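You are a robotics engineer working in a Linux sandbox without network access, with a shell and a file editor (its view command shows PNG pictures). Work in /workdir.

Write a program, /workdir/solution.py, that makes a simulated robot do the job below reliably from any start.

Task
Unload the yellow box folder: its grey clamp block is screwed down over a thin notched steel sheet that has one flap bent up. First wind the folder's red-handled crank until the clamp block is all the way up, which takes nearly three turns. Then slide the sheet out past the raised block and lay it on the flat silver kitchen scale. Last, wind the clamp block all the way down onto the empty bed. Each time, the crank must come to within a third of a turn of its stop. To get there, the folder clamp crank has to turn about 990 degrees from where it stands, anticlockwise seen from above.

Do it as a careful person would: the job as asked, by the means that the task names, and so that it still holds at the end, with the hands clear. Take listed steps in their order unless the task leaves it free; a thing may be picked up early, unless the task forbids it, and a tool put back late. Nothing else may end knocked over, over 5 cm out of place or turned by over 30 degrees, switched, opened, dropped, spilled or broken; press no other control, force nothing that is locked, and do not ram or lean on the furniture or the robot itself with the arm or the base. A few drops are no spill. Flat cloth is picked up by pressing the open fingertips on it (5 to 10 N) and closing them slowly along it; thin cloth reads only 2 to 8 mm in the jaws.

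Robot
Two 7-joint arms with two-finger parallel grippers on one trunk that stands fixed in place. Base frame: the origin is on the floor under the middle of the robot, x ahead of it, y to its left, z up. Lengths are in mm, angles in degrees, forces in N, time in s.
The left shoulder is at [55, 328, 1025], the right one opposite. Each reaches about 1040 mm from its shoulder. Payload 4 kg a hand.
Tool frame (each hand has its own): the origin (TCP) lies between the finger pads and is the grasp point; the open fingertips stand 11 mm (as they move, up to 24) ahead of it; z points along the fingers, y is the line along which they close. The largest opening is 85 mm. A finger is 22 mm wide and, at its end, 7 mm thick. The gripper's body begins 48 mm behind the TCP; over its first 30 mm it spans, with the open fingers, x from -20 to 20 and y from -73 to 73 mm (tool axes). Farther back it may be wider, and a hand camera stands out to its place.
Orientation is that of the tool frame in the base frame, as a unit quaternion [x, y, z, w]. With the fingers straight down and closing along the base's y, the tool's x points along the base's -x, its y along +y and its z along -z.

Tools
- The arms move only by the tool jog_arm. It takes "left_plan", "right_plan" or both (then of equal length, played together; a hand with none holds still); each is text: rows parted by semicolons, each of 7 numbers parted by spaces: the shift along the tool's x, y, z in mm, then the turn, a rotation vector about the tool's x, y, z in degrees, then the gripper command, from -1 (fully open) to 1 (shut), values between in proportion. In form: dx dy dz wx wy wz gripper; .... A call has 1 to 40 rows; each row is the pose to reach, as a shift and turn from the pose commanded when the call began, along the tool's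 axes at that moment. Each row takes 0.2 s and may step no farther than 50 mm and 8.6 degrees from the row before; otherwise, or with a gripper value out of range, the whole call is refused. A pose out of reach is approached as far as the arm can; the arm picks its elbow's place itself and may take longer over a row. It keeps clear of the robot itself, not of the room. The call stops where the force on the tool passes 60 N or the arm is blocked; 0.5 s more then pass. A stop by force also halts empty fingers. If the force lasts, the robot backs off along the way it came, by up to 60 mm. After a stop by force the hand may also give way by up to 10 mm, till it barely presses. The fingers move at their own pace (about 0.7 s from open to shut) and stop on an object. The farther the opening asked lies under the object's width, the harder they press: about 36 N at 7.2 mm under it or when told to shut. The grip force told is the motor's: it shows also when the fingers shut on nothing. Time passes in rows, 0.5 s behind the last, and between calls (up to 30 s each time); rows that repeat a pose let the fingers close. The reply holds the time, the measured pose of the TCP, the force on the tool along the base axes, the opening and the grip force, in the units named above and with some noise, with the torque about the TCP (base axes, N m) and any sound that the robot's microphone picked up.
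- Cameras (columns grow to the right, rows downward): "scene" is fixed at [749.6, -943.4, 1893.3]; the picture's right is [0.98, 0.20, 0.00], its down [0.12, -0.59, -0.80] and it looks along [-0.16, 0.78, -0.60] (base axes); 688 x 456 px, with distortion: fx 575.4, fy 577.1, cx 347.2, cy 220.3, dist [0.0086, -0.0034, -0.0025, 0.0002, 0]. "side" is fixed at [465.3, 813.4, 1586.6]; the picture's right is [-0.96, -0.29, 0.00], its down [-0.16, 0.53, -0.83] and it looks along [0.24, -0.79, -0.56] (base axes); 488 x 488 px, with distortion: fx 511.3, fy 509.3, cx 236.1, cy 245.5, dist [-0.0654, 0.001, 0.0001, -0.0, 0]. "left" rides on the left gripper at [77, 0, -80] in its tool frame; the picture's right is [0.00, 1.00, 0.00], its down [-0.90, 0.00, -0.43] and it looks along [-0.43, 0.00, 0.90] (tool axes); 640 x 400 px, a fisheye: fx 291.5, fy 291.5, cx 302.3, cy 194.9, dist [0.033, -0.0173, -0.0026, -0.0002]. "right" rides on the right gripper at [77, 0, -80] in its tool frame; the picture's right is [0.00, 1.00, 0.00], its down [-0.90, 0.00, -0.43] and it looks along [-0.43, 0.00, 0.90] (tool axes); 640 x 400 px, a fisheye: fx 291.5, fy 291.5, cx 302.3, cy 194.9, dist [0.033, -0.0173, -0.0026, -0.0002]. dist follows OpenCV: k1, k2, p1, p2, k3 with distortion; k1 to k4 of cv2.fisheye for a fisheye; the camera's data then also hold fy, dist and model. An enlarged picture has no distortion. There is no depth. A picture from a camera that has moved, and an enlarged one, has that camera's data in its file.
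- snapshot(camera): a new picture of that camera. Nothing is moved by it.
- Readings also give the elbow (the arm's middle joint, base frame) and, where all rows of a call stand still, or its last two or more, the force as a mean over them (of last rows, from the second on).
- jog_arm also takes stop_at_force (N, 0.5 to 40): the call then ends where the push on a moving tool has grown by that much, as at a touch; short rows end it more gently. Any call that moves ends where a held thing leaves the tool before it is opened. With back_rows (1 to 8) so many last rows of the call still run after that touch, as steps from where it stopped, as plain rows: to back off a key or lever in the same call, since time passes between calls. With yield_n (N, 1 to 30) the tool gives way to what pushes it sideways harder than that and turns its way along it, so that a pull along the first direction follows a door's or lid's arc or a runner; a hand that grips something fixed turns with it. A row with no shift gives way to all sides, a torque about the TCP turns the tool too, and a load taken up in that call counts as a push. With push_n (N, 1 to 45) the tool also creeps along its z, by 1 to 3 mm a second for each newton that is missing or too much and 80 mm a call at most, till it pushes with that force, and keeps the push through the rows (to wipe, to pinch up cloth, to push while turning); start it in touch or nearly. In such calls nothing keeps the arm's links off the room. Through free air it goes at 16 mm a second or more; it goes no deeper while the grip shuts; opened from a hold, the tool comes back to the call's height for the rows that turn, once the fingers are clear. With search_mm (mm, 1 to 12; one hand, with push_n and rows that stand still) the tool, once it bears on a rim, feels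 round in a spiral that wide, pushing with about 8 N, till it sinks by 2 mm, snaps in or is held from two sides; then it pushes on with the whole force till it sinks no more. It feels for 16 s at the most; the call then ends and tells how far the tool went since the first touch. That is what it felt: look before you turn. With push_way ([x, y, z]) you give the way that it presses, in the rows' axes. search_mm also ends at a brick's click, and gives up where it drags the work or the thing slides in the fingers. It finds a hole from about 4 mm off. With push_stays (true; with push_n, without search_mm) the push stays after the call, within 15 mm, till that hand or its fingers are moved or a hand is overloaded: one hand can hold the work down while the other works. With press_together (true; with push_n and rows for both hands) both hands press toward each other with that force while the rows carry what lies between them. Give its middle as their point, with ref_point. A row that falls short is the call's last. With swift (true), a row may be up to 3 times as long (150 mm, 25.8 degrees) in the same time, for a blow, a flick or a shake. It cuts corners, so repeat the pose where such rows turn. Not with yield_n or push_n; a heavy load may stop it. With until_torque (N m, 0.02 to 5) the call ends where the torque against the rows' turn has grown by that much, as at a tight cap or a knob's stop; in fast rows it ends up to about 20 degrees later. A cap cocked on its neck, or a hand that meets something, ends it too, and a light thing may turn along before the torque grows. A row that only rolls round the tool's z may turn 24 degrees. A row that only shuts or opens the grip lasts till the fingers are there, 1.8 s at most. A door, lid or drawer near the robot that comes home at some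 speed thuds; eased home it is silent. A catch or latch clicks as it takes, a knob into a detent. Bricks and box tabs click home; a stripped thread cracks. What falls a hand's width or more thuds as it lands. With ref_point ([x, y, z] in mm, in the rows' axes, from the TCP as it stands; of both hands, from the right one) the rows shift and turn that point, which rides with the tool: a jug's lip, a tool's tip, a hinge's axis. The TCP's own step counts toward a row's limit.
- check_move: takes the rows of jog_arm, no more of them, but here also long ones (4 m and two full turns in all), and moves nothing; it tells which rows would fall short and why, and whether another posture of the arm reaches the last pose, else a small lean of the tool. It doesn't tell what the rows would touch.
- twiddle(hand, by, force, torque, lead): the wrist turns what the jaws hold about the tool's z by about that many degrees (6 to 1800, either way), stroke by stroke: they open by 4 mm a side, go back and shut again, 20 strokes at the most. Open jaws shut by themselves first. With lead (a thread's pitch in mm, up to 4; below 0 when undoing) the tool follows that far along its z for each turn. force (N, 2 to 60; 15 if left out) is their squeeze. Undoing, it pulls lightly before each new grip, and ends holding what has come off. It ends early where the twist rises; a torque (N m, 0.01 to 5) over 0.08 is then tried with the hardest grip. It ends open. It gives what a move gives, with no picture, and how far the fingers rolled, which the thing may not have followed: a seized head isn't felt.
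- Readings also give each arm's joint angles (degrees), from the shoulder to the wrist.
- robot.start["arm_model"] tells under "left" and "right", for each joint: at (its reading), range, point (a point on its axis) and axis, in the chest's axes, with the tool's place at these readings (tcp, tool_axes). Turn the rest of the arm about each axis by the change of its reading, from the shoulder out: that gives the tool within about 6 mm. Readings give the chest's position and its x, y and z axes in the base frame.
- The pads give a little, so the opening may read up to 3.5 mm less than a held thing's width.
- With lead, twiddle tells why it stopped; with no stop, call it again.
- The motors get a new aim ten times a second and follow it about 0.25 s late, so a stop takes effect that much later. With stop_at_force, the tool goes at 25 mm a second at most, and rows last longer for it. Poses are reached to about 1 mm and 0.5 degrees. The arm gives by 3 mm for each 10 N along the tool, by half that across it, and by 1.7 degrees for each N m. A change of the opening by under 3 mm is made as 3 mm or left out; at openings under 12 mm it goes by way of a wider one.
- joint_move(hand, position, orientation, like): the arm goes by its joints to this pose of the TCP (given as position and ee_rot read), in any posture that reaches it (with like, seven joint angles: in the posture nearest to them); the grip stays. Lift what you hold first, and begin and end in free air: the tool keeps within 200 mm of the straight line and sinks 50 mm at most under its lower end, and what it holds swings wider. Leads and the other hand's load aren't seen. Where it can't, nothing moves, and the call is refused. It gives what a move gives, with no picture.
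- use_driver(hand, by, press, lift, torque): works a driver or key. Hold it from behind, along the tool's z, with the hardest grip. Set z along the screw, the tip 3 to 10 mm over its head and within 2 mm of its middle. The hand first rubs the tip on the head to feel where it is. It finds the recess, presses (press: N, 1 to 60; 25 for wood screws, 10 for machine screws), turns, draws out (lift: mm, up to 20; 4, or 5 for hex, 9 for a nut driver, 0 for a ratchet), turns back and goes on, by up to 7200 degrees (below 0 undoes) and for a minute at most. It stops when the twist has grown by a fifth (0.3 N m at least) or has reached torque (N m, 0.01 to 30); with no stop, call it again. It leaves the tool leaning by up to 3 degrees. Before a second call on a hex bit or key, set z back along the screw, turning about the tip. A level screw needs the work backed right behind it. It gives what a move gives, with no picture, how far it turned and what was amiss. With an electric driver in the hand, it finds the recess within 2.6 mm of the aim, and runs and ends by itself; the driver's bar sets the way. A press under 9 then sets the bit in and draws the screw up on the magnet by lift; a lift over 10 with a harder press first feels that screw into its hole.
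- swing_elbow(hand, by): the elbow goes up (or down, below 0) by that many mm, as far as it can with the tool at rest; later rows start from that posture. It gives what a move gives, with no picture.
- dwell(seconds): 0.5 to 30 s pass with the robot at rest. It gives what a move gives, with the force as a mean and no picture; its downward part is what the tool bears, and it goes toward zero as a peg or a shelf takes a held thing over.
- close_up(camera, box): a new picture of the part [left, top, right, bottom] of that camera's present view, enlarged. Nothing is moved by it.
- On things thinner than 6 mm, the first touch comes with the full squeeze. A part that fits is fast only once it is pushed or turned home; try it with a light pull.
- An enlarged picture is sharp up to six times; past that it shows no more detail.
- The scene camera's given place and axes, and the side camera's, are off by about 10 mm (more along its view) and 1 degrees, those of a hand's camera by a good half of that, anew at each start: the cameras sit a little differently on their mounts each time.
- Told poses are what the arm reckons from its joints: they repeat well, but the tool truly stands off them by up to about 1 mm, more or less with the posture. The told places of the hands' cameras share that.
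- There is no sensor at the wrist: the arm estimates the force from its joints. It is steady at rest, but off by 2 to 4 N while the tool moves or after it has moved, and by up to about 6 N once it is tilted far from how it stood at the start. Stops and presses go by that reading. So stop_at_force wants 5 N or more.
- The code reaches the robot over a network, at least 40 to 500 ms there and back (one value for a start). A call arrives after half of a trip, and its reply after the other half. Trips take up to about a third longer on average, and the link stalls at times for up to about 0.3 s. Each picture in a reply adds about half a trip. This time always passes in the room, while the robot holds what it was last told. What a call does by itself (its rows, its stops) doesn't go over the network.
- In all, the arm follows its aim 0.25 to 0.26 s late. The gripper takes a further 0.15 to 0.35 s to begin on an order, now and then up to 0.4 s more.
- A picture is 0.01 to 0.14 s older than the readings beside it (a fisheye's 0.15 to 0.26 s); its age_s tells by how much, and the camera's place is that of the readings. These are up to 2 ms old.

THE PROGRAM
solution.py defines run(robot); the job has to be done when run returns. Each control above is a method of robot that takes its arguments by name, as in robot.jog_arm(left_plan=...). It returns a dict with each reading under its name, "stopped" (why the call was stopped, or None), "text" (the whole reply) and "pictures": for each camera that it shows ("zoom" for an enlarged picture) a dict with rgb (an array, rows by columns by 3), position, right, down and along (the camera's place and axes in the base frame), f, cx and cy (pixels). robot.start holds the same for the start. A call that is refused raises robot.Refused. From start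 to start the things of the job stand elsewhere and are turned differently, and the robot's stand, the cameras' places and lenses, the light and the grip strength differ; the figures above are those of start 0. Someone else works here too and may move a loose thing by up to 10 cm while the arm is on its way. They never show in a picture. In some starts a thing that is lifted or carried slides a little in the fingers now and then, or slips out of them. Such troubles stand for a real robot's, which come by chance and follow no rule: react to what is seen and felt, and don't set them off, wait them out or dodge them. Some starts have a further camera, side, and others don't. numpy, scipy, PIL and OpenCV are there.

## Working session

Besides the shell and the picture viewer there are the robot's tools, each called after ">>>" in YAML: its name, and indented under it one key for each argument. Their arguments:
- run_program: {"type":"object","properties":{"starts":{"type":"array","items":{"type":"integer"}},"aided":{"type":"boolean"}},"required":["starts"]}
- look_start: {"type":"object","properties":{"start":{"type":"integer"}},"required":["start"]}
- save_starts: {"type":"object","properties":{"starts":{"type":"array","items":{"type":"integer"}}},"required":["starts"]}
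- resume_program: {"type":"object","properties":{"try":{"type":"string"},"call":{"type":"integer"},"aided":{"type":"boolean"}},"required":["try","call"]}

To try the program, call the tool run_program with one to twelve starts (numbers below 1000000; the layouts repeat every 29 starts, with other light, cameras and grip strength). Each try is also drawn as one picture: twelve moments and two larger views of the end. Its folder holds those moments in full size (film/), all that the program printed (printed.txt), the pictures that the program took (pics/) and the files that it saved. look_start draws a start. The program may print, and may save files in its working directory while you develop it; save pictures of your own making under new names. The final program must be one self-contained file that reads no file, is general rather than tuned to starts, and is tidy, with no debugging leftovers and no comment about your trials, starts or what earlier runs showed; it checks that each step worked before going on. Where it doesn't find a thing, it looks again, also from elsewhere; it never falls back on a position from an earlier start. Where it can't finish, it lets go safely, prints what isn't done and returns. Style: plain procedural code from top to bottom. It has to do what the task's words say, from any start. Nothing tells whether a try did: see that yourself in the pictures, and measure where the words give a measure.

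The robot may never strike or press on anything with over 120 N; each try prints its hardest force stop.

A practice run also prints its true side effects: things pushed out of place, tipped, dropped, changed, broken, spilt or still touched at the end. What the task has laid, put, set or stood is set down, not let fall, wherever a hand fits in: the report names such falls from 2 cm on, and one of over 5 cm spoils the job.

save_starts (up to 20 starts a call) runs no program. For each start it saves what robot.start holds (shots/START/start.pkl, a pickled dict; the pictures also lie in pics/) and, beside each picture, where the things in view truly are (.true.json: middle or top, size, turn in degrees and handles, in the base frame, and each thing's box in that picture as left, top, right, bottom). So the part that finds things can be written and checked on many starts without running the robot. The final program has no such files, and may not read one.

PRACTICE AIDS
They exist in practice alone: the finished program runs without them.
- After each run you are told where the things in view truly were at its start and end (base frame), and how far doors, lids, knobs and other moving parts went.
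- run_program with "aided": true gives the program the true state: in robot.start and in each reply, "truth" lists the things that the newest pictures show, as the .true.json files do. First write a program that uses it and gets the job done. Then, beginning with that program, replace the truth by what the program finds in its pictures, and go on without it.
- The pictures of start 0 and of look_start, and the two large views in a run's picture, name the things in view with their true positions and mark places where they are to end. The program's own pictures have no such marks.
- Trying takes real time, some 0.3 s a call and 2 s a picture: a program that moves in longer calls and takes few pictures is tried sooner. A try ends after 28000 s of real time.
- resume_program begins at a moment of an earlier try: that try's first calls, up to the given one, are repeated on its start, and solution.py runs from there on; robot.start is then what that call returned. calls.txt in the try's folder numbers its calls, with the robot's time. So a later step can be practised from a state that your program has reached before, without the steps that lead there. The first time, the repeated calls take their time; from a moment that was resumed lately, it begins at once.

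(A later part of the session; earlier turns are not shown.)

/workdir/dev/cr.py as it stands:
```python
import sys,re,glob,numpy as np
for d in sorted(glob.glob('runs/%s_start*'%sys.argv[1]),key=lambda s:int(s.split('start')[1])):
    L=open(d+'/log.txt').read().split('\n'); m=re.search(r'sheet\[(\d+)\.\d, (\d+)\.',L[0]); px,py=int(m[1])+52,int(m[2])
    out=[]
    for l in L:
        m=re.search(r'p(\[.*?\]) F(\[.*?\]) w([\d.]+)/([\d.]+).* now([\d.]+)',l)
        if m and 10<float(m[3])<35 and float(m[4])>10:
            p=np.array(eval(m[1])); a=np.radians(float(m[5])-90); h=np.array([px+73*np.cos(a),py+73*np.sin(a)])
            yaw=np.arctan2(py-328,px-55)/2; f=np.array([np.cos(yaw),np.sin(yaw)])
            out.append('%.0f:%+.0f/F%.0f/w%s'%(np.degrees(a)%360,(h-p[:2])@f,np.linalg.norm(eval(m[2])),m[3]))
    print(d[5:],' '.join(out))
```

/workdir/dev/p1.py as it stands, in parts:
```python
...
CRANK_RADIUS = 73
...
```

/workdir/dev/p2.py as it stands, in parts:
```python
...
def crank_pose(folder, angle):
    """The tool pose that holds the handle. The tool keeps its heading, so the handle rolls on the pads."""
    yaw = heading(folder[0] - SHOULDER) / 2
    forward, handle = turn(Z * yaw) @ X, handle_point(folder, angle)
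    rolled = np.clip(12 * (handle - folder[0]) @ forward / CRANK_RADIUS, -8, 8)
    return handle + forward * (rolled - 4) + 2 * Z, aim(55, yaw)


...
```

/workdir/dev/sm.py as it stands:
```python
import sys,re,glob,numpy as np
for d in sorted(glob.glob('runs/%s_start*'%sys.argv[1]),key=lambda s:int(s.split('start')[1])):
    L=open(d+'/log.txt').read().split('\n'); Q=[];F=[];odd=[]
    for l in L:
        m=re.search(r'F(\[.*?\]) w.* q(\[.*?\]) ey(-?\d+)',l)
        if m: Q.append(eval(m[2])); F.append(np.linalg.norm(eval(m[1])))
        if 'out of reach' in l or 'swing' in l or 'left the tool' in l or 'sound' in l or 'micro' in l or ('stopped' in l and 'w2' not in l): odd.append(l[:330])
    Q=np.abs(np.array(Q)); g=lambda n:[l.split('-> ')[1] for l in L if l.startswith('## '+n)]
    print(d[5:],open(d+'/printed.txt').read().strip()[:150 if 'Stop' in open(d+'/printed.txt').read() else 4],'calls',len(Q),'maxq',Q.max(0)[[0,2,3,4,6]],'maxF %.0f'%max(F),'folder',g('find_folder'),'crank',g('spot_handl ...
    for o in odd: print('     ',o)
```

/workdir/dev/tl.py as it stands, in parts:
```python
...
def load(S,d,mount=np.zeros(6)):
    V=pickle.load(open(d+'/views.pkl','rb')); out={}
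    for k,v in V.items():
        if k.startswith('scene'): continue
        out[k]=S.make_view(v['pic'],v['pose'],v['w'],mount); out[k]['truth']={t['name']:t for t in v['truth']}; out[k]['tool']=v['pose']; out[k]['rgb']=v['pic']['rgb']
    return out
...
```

```bash
cd /workdir && python dev/cr.py 014; python dev/sm.py 014; sed -n 48,112p runs/014_start3/log.txt | cut -c1-230
```

```text
014_start0 359:-2/F3/w23.1 84:+11/F11/w22.8 172:+21/F15/w22.8 264:+2/F9/w23.1 353:-9/F18/w23.1 86:+8/F9/w23.1 173:+20/F12/w22.8 264:+3/F8/w23.1 353:-8/F20/w23.1 85:+9/F11/w23.1 172:+20/F14/w22.8 218:+11/F10/w23.1 270:+1/F5/w23.1 270:+7/F4/w23.1 188:+18/F9/w22.8 96:+2/F8/w22.8 6:-8/F18/w23.1 274:+9/F8/w22.8 187:+19/F9/w22.8 96:+3/F9/w22.8 6:-7/F18/w23.1 274:+8/F10/w22.8 187:+19/F12/w22.8 96:+2/F10/w22.8 6:-7/F19/w23.1 318:-0/F8/w23.1
014_start2 360:-2/F5/w23.1 82:+13/F10/w22.9 175:+17/F11/w22.9 264:+0/F9/w23.1 353:-6/F19/w23.5 84:+12/F10/w22.9 173:+17/F11/w22.9 264:+0/F9/w23.1 353:-5/F17/w23.5 84:+12/F10/w22.9 172:+17/F17/w22.9 219:+9/F10/w22.9 270:-1/F6/w23.1 270:+3/F5/w22.9 188:+17/F9/w22.9 97:+1/F7/w23.1 4:-10/F16/w23.1 273:+6/F9/w22.9 188:+19/F11/w22.9 96:+3/F8/w22.9 5:-9/F16/w23.1 274:+6/F7/w22.9 190:+20/F15/w22.9 96:+2/F7/w22.9 7:-11/F16/w23.1 320:-3/F11/w23.5 270:+6/F4/w22.9
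014_start3 360:-3/F2/w23.2 84:+11/F6/w23.2 174:+15/F11/w23.2 263:-3/F8/w23.6 357:-5/F11/w23.2 84:+11/F5/w22.8 175:+14/F11/w22.8 264:-2/F7/w23.2 357:-5/F9/w23.6 83:+12/F5/w22.8 175:+15/F12/w22.8 219:+7/F8/w22.8 270:-4/F3/w23.2 270:+3/F2/w22.8 187:+17/F6/w22.8 94:+3/F5/w22.8 11:-10/F14/w23.2 274:+7/F4/w22.8 189:+19/F11/w22.8 94:+4/F6/w22.8 11:-10/F14/w23.2 276:+8/F4/w22.8 191:+20/F12/w22.8 95:+2/F6/w22.8 12:-10/F12/w23.2 321:-1/F7/w23.2
014_start7 359:-1/F2/w23.2 83:+10/F8/w22.7 172:+20/F12/w22.7 262:+2/F10/w22.7 353:-8/F18/w23.2 84:+10/F8/w22.7 173:+20/F12/w22.7 263:+2/F9/w22.7 353:-7/F19/w23.2 83:+11/F7/w22.7 172:+18/F20/w22.7 218:+9/F8/w23.2 270:-2/F4/w23.2 270:+6/F2/w23.2 188:+17/F9/w22.7 97:+1/F8/w23.2 3:-8/F18/w23.2 271:+5/F9/w23.2 188:+18/F9/w22.7 96:+0/F9/w23.2 5:-9/F18/w23.2 273:+5/F8/w23.2 188:+17/F10/w22.7 97:-0/F7/w23.2 4:-8/F18/w23.2 317:-1/F5/w23.2 270:+7/F3/w23.2
014_start0 Done calls 66 maxq [121 148 134 176 176] maxF 20 folder ['P([729.7, 329.5, 961.4] [0.0, 0.0, -0.0])'] crank ['-0.03', '990.41', '990.43', '-88.96'] loose ['P([691.0, -116.8, 875.7] [-2.0, -0.4, -35.0])']
014_start2 Done calls 66 maxq [165 143 140 111 124] maxF 19 folder ['P([680.6, 179.5, 960.3] [0.0, 0.0, 0.1])'] crank ['-0.22', '990.29', '990.17', '-89.15'] loose ['P([637.1, -270.0, 875.5] [-1.3, -0.1, -35.0])']
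014_start3 Done calls 66 maxq [150 110 124 131 170] maxF 14 folder ['P([831.6, 130.7, 960.4] [0.0, 0.0, 0.2])'] crank ['-0.46', '990.0', '990.17', '-89.57'] loose ['P([792.1, -316.2, 879.6] [-0.2, 0.7, -35.5])']
014_start7 Done calls 66 maxq [157 174 141 126 120] maxF 20 folder ['P([679.3, 329.5, 961.4] [0.0, 0.0, -0.1])'] crank ['-1.07', '990.62', '990.59', '-88.88'] loose ['P([639.1, -119.0, 878.1] [-1.1, -0.1, -35.2])']
34 jog_a t92 p[640.9, 0.0, 1221.0] F[-0.4, 2.6, 1.2] w84.8/0.0 q[-21, 31, -72, 78, 32, 37, -4] ey414   now1080.0 sheet[780.0, 130.0, 960.0] y90.0 t0
35 snapshot now1080.0 sheet[780.0, 130.0, 960.0] y90.0 t0
-- view 7
## fit -> (P([809.5, -327.9, 879.0] [0.0, 0.0, 0.0]), 1.0, [0.0, 0.0, 0.0, 0.0, 0.0, 0.0])
## fit -> (P([666.8, -125.0, 878.5] [-0.0, -0.0, -91.0]), 0.67, [0.0, 0.0, 0.0, 0.0, 0.0, 0.0])
## fit -> (P([666.8, -124.9, 878.5] [0.0, 0.0, 89.0]), 0.67, [0.0, 0.0, 0.0, 0.0, 0.0, 0.0])
## fit -> (P([857.7, 37.8, 878.3] [0.0, 0.0, 88.5]), 0.52, [0.0, 0.0, 0.0, 0.0, 0.0, 0.0])
## spot_scale -> P([809.5, -327.9, 879.0] [0.0, 0.0, 0.0])
## find_scale -> P([809.5, -327.9, 879.0] [0.0, 0.0, 0.0])
36 jog_a t95 p[641.5, 149.8, 1082.6] F[-0.2, 0.8, 0.7] w84.8/0.1 q[22, 16, -8, 103, 59, 27, -74] ey294   now1080.0 sheet[780.0, 130.0, 960.0] y90.0 t0
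37 snapshot now1080.0 sheet[780.0, 130.0, 960.0] y90.0 t0
-- view 8
## fit -> (P([780.3, 130.5, 960.5] [0.0, 0.0, 0.2]), 0.97, [0.0, 0.0, 0.0, 0.0, 0.0, 0.0])
## find_seated_sheet -> P([780.3, 130.5, 960.5] [0.0, 0.0, 0.2])
## place_on -> P([787.5, -315.9, 879.0] [0.0, 0.0, -35.0])
38 jog_a t98 p[696.4, 220.5, 1030.1] F[-0.6, 1.2, 1.5] w30.0/0.1 q[15, 23, -1, 109, 115, 16, -125] ey292   now1080.0 sheet[780.0, 130.0, 960.0] y90.0 t0
39 jog_a t102 p[754.0, 219.8, 992.0] F[-0.8, 1.6, 1.1] w30.0/0.0 q[11, 32, -5, 101, 121, 17, -128] ey294   now1080.0 sheet[780.0, 130.0, 960.0] y90.0 t0
40 jog_a t103 p[754.1, 220.9, 991.6] F[0.3, 0.2, 0.2] w1.2/20.6 q[9, 32, -6, 101, 123, 17, -130] ey299   now1080.0 sheet[780.0, 130.0, 961.0] y90.0 t0
## pinch -> True
41 jog_a t105 p[754.1, 222.1, 993.7] F[-0.8, 0.2, -1.0] w1.2/20.9 q[10, 32, -5, 101, 121, 17, -128] ey295   now1080.0 sheet[781.0, 132.0, 962.0] y90.0 t1
42 jog_a t111 p[622.7, 221.7, 995.0] F[0.1, 0.7, -0.5] w1.2/20.1 q[8, 20, -15, 124, 131, 28, -143] ey316   now1080.0 sheet[649.0, 131.0, 964.0] y90.0 t0
43 jog_a t113 p[623.8, 220.5, 1029.1] F[-1.0, 0.4, -1.0] w1.2/21.0 q[10, 16, -11, 121, 120, 22, -132] ey315   now1080.0 sheet[649.0, 130.0, 990.0] y90.0 t2
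44 jog_a t118 p[624.1, -90.1, 1029.1] F[-0.4, 1.7, -0.6] w1.2/20.7 q[44, 38, -16, 84, 80, 53, -104] ey156   now1080.0 sheet[649.0, -181.0, 990.0] y90.0 t2
## place_on -> P([787.5, -315.9, 879.0] [0.0, 0.0, -35.0])
45 jog_a t121 p[711.5, -152.4, 1029.5] F[-0.9, 0.1, -1.1] w1.2/20.8 q[22, 44, -29, 76, 76, 18, -63] ey228   now1080.0 sheet[681.0, -241.0, 990.0] y55.0 t2
46 jog_a t124 p[710.7, -152.8, 960.0] F[-0.8, 0.8, -1.0] w1.2/20.8 q[27, 47, -19, 80, 105, 12, -96] ey197   now1080.0 sheet[680.0, -241.0, 921.0] y55.0 t2
47 snapshot now1080.0 sheet[680.0, -242.0, 921.0] y55.0 t2
-- view 9
## fit -> (P([678.6, -240.1, 921.3] [1.0, 2.4, -34.9]), 0.56, [0.0, 0.0, 0.0, 0.0, 0.0, 0.0])
## fit -> (P([810.1, -329.6, 879.6] [0.0, 0.0, 0.1]), 0.98, [0.0, 0.0, 0.0, 0.0, 0.0, 0.0])
## fit -> (P([798.1, -320.1, 879.1] [0.0, 0.0, -10.9]), 0.22, [0.0, 0.0, 0.0, 0.0, 0.0, 0.0])
## fit -> (P([824.9, -322.4, 878.9] [0.0, 0.0, -12.2]), 0.3, [0.0, 0.0, 0.0, 0.0, 0.0, 0.0])
## fit -> (P([810.5, -330.2, 879.4] [0.0, 0.0, 0.5]), 1.0, [0.0, 0.0, 0.0, 0.0, 0.0, 0.0])
## spot_scale -> P([810.5, -330.2, 879.4] [0.0, 0.0, 0.5])
## place_on -> P([790.5, -316.2, 879.4] [0.0, 0.0, -35.0])
48 jog_a t127 p[821.8, -227.0, 966.4] F[-0.5, 0.8, -0.1] w1.2/20.8 q[26, 68, -38, 41, 68, 25, -38] ey165   now1080.0 sheet[792.0, -317.0, 929.0] y55.0 t0
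49 jog_a t129 p[821.6, -227.4, 936.4] F[0.2, 1.1, 0.2] w1.2/20.8 q[26, 69, -35, 43, 69, 21, -42] ey162   now1080.0 sheet[792.0, -317.0, 899.0] y55.0 t0
50 snapshot now1080.0 sheet[792.0, -317.0, 899.0] y55.0 t0
-- view 10
## fit -> (P([790.1, -314.8, 900.6] [0.2, -0.2, -35.0]), 0.88, [0.0, 0.0, 0.0, 0.0, 0.0, 0.0])
51 jog_a t132 p[821.6, -230.0, 916.0] F[-0.4, 0.5, -0.1] w1.2/20.4 q[27, 71, -33, 42, 70, 19, -44] ey157   now1080.0 sheet[791.0, -320.0, 879.0] y55.0 t0
52 jog_a t133 p[821.6, -229.2, 916.3] F[-0.6, 0.3, 0.9] w20.8/0.1 q[27, 71, -33, 43, 70, 19, -44] ey157   now1080.0 sheet[792.0, -319.0, 879.0] y55.0 t0
53 jog_a t135 p[808.6, -220.0, 971.9] F[-0.7, -0.4, 0.0] w20.8/0.0 q[25, 65, -36, 46, 69, 23, -42] ey175   now1080.0 sheet[792.0, -319.0, 879.0] y55.0 t0
54 jog_a t138 p[666.7, -195.7, 1079.4] F[-1.0, 0.9, 0.9] w85.2/0.2 q[24, 44, -41, 65, 61, 38, -45] ey216   now1080.0 sheet[792.0, -319.0, 879.0] y55.0 t0
55 snapshot now1080.0 sheet[792.0, -319.0, 879.0] y55.0 t0
-- view 11
56 jog_a t140 p[741.8, -124.0, 1141.1] F[-1.0, 0.1, 0.6] w85.2/0.0 q[6, 57, -73, 43, 49, 54, 8] ey301   now1080.0 sheet[792.0, -319.0, 879.0] y55.0 t0
57 snapshot now1080.0 sheet[792.0, -319.0, 879.0] y55.0 t0
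-- view 12
## fit -> (P([767.7, -325.3, 957.0] [15.6, 5.6, 165.2]), 0.09, [0.0, 0.0, 0.0, 0.0, 0.0, 0.0])
## fit -> (P([788.9, -311.6, 937.0] [2.9, 23.9, -150.1]), 0.1, [0.0, 0.0, 0.0, 0.0, 0.0, 0.0])
## fit -> (P([802.9, -345.3, 901.3] [-2.6, 5.9, -126.1]), 0.23, [0.0, 0.0, 0.0, 0.0, 0.0, 0.0])
## fit -> (P([792.1, -316.2, 879.6] [-0.2, 0.7, -35.5]), 0.78, [0.0, 0.0, 0.0, 0.0, 0.0, 0.0])
## fit -> (P([792.2, -316.4, 879.2] [-0.3, 0.6, -35.5]), 0.77, [0.0, 0.0, 0.0, 0.0, 0.0, 0.0])
## fit -> (P([791.6, -317.4, 879.0] [-1.2, 0.7, 144.7]), 0.47, [0.0, 0.0, 0.0, 0.0, 0.0, 0.0])
## fit -> (P([792.2, -316.5, 879.0] [-0.4, 0.5, -35.5]), 0.77, [0.0, 0.0, 0.0, 0.0, 0.0, 0.0])
## fit -> (P([791.7, -317.5, 878.9] [-1.3, 0.7, 144.7]), 0.47, [0.0, 0.0, 0.0, 0.0, 0.0, 0.0])
## find_loose_sheet -> P([792.1, -316.2, 879.6] [-0.2, 0.7, -35.5])
## lies_on -> True
58 jog_a t145 p[631.4, 130.1, 1340.7] F[-1.2, 0.5, 0.0] w85.2/0.1 q[-4, 15, -53, 65, 52, 66, -48] ey345   now1080.0 sheet[792.0, -319.0, 879.0] y55.0 t0
59 joint t146 p[631.5, 130.3, 1340.6] F[-1.2, 0.8, -0.3] w85.2/0.0 q[-3, 15, -50, 65, 50, 65, -47] ey343   now1080.0 sheet[792.0, -319.0, 879.0] y55.0 t0
60 snapshot now1080.0 sheet[792.0, -319.0, 879.0] y55.0 t0
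-- view 13
## spot_handle -> 990.17
61 jog_a t150 p[764.9, 66.6, 1258.2] F[-0.5, 0.8, 0.2] w55.2/0.1 q[7, 34, -45, 54, 58, 56, -43] ey309   now1080.0 sheet[792.0, -319.0, 879.0] y55.0 t0
```

```bash
cd /workdir && for d in runs/01[1-4]_start*; do echo -n "$d: "; grep -o ' w[0-3]\.[0-9]/[0-9.]*' $d/log.txt | cut -d/ -f1 | sort | uniq -c | tr '\n' ' '; echo -n ' | '; grep -A1 -B0 '^-- view' $d/log.txt | grep fit | awk -F'), ' '{print $2}' | cut -d, -f1 | tr '\n' ' '; echo; done; grep -h 'maxq' /dev/null; python - <<'E'
import pickle
s=pickle.load(open('/workdir/shots/0/start.pkl','rb'))
for j in s['arm_model']['left']['joints'] if 'joints' in s['arm_model']['left'] else s['arm_model']['left'].items(): print(j)
E
```

```text
runs/011_start14:       2  w0.8       8  w1.3  | 0.77 0.76 1.0 0.95 0.75 0.89 0.09 
runs/011_start3:       1  w0.8       9  w1.2  | 0.73 0.74 1.0 0.92 0.56 0.9 0.1 
runs/011_start7:  | 0.75 0.77 
runs/011_start8:       1  w0.7       9  w1.1  | 0.69 0.76 1.0 0.97 0.67 0.95 0.11 
runs/012_start0:       5  w0.0       2  w0.9       8  w1.2  | 0.78 0.77 1.0 0.95 0.63 0.83 0.09 
runs/012_start1:      10  w0.8  | 0.74 0.75 1.0 0.92 0.54 0.83 0.11 
runs/012_start11:       2  w0.8       8  w1.1  | 0.7 0.75 1.0 0.9 0.72 0.91 0.09 
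runs/012_start194:      10  w1.2  | 0.72 0.75 1.0 0.92 0.67 0.88 0.08 
runs/012_start2:       5  w0.0      10  w0.9  | 0.7 0.74 1.0 0.92 0.67 0.82 0.06 
runs/012_start256:       3  w0.0       1  w0.9       9  w1.2  | 0.72 0.75 1.0 0.95 0.65 0.81 0.07 
runs/012_start349:      10  w0.8  | 0.72 0.75 1.0 0.92 0.77 0.94 0.11 
runs/012_start7:       2  w0.8       8  w1.1  | 0.73 0.76 1.0 0.95 0.65 0.89 0.08 
runs/013_start0:       1  w0.9       9  w1.2  | 0.77 0.76 1.0 0.95 0.68 0.84 0.1 
runs/013_start2:      10  w0.9  | 0.73 0.76 1.0 0.95 0.71 0.87 0.08 
runs/013_start256:       1  w0.9       9  w1.2  | 0.74 0.76 1.0 0.89 0.61 0.89 0.07 
runs/013_start7:       4  w0.8       6  w1.1  | 0.76 0.78 1.0 0.95 0.7 0.91 0.08 
runs/014_start0:       1  w0.9       9  w1.2  | 0.77 0.77 1.0 0.95 0.72 0.81 0.09 
runs/014_start2:      10  w0.9  | 0.73 0.76 1.0 0.86 0.7 0.83 0.08 
runs/014_start3:      10  w1.2  | 0.73 0.73 1.0 0.97 0.56 0.88 0.09 
runs/014_start7:       3  w0.8       7  w1.1  | 0.75 0.76 1.0 0.92 0.69 0.88 0.09 
('at', [-109.36, -21.4, -76.86, 89.85, -20.92, 94.81, -148.38])
('range', [[-175.0, 175.0], [-126.0, 126.0], [-175.0, 175.0], [2.0, 145.0], [-175.0, 175.0], [-117.0, 117.0], [-175.0, 175.0]])
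('point', [[60.0, 330.0, -128.4], [54.9, 328.2, 0.0], [74.4, 253.7, 195.9], [103.1, 176.3, 389.5], [283.3, 280.0, 405.0], [373.3, 335.1, 414.1], [373.7, 335.1, 246.6]])
('axis', [[0.0, 0.0, -1.0], [-0.9434, -0.3316, 0.0], [0.121, -0.3443, 0.931], [-0.5151, 0.78, 0.3554], [0.8488, 0.5217, 0.0854], [-0.5236, 0.852, -0.0004], [0.0016, 0.0005, -1.0]])
('slides', [False, False, False, False, False, False, False])
('tcp', [373.9, 335.2, 104.6])
('tool_axes', [[-1.0, 0.0008, -0.0016], [0.0008, 1.0, 0.0005], [0.0016, 0.0005, -1.0]])
```

```bash
cd /workdir && python - <<'E'
s=open('dev/p2.py').read()
s=s.replace("np.clip(12 * (handle - folder[0]) @ forward / CRANK_RADIUS, -8, 8)","12 * (handle - folder[0]) @ forward / CRANK_RADIUS")
open('dev/p2.py','w').write(s)
E
cat dev/p1.py dev/p2.py dev/hook.py > solution.py; cat > dev/sl.py <<'E'
import sys,re,glob,numpy as np
# slides of the sheet in the fingers, from the truth
for d in sorted(glob.glob('runs/%s_start*'%sys.argv[1]),key=lambda s:int(s.split('start')[1])):
    out=[]
    for l in open(d+'/log.txt'):
        m=re.search(r'p(\[.*?\]) F(\[.*?\]) w([\d.]+)/([\d.]+).* sheet(\[.*?\]) y([-\d.]+) t([-\d.]+)',l)
        if m and float(m[3])<3 and float(m[4])>5:
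            r=np.array(eval(m[5]))-eval(m[1]); a=np.radians(float(m[6])-90); c,s=np.cos(a),np.sin(a)
            out.append('%.0f,%.0f/t%s'%(c*r[0]+s*r[1],r[2],m[7]))
    print(d[5:],' '.join(out))
E
python dev/sl.py 012; python dev/sl.py 013; python dev/sl.py 014
```

```text
012_start0 16,-239/t0 30,-248/t0 20,-254/t0 28,-34/t0 29,-35/t0 28,-34/t0 28,-34/t0 27,-35/t1 28,-36/t0 27,-36/t1 29,-36/t1 29,-36/t1 28,-36/t1 306,-326/t0 309,-318/t0
012_start1 28,-30/t0 29,-30/t0 28,-30/t0 28,-30/t0 28,-30/t0 28,-31/t0 28,-31/t1 28,-31/t0 28,-31/t0 29,-31/t0
012_start2 49,-237/t0 44,-246/t0 49,-255/t0 26,-33/t0 27,-34/t1 27,-34/t0 26,-35/t0 25,-34/t0 26,-34/t0 26,-34/t0 27,-34/t0 27,-33/t1 27,-34/t0 313,-326/t0 312,-318/t0
012_start7 26,-30/t0 26,-32/t0 27,-33/t2 26,-33/t2 25,-43/t3 24,-49/t4 24,-48/t4 26,-46/t1 27,-46/t0 28,-46/t0
012_start11 26,-29/t0 26,-31/t1 26,-35/t0 26,-36/t0 26,-35/t0 26,-36/t1 26,-37/t1 25,-36/t0 26,-37/t0 27,-37/t1
012_start194 25,-30/t0 26,-32/t1 25,-35/t1 26,-35/t1 26,-34/t1 27,-36/t1 25,-36/t1 26,-34/t0 27,-35/t0 26,-34/t0
012_start256 20,-235/t0 19,-243/t0 18,-250/t0 27,-30/t0 26,-31/t1 26,-33/t1 27,-35/t1 26,-34/t1 28,-34/t1 27,-34/t1 27,-32/t0 28,-32/t0 28,-32/t0
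012_start349 27,-31/t0 26,-32/t0 27,-31/t0 27,-32/t0 26,-31/t1 27,-32/t0 26,-32/t0 28,-32/t0 28,-32/t0 27,-32/t0
013_start0 27,-31/t0 26,-33/t1 27,-32/t0 27,-33/t0 27,-33/t0 26,-33/t0 27,-34/t1 28,-33/t0 26,-33/t0 27,-34/t0
013_start2 27,-30/t0 26,-32/t1 27,-30/t0 26,-31/t0 26,-32/t0 27,-32/t1 27,-31/t0 27,-31/t0 27,-30/t0 26,-31/t0
013_start7 26,-31/t0 27,-32/t1 27,-31/t0 26,-31/t0 26,-36/t1 27,-36/t2 25,-37/t2 27,-36/t0 27,-36/t0 26,-36/t0
013_start256 26,-29/t0 25,-31/t0 26,-33/t0 26,-33/t0 27,-33/t0 26,-33/t1 26,-32/t0 27,-32/t0 27,-32/t0 25,-32/t0
014_start0 28,-31/t0 27,-32/t1 28,-32/t0 28,-32/t0 28,-33/t0 28,-33/t1 28,-34/t1 28,-32/t0 27,-33/t1 29,-33/t1
014_start2 28,-30/t0 28,-32/t1 27,-31/t1 27,-32/t1 27,-31/t0 28,-32/t0 27,-31/t0 27,-32/t0 28,-31/t0 27,-32/t0
014_start3 26,-31/t0 27,-32/t1 26,-31/t0 25,-39/t2 25,-39/t2 26,-40/t2 25,-39/t2 27,-37/t0 27,-37/t0 27,-37/t0
014_start7 28,-32/t0 28,-32/t0 28,-32/t0 26,-41/t4 25,-48/t7 25,-50/t8 24,-50/t7 32,-47/t0 32,-47/t1 31,-47/t1
```

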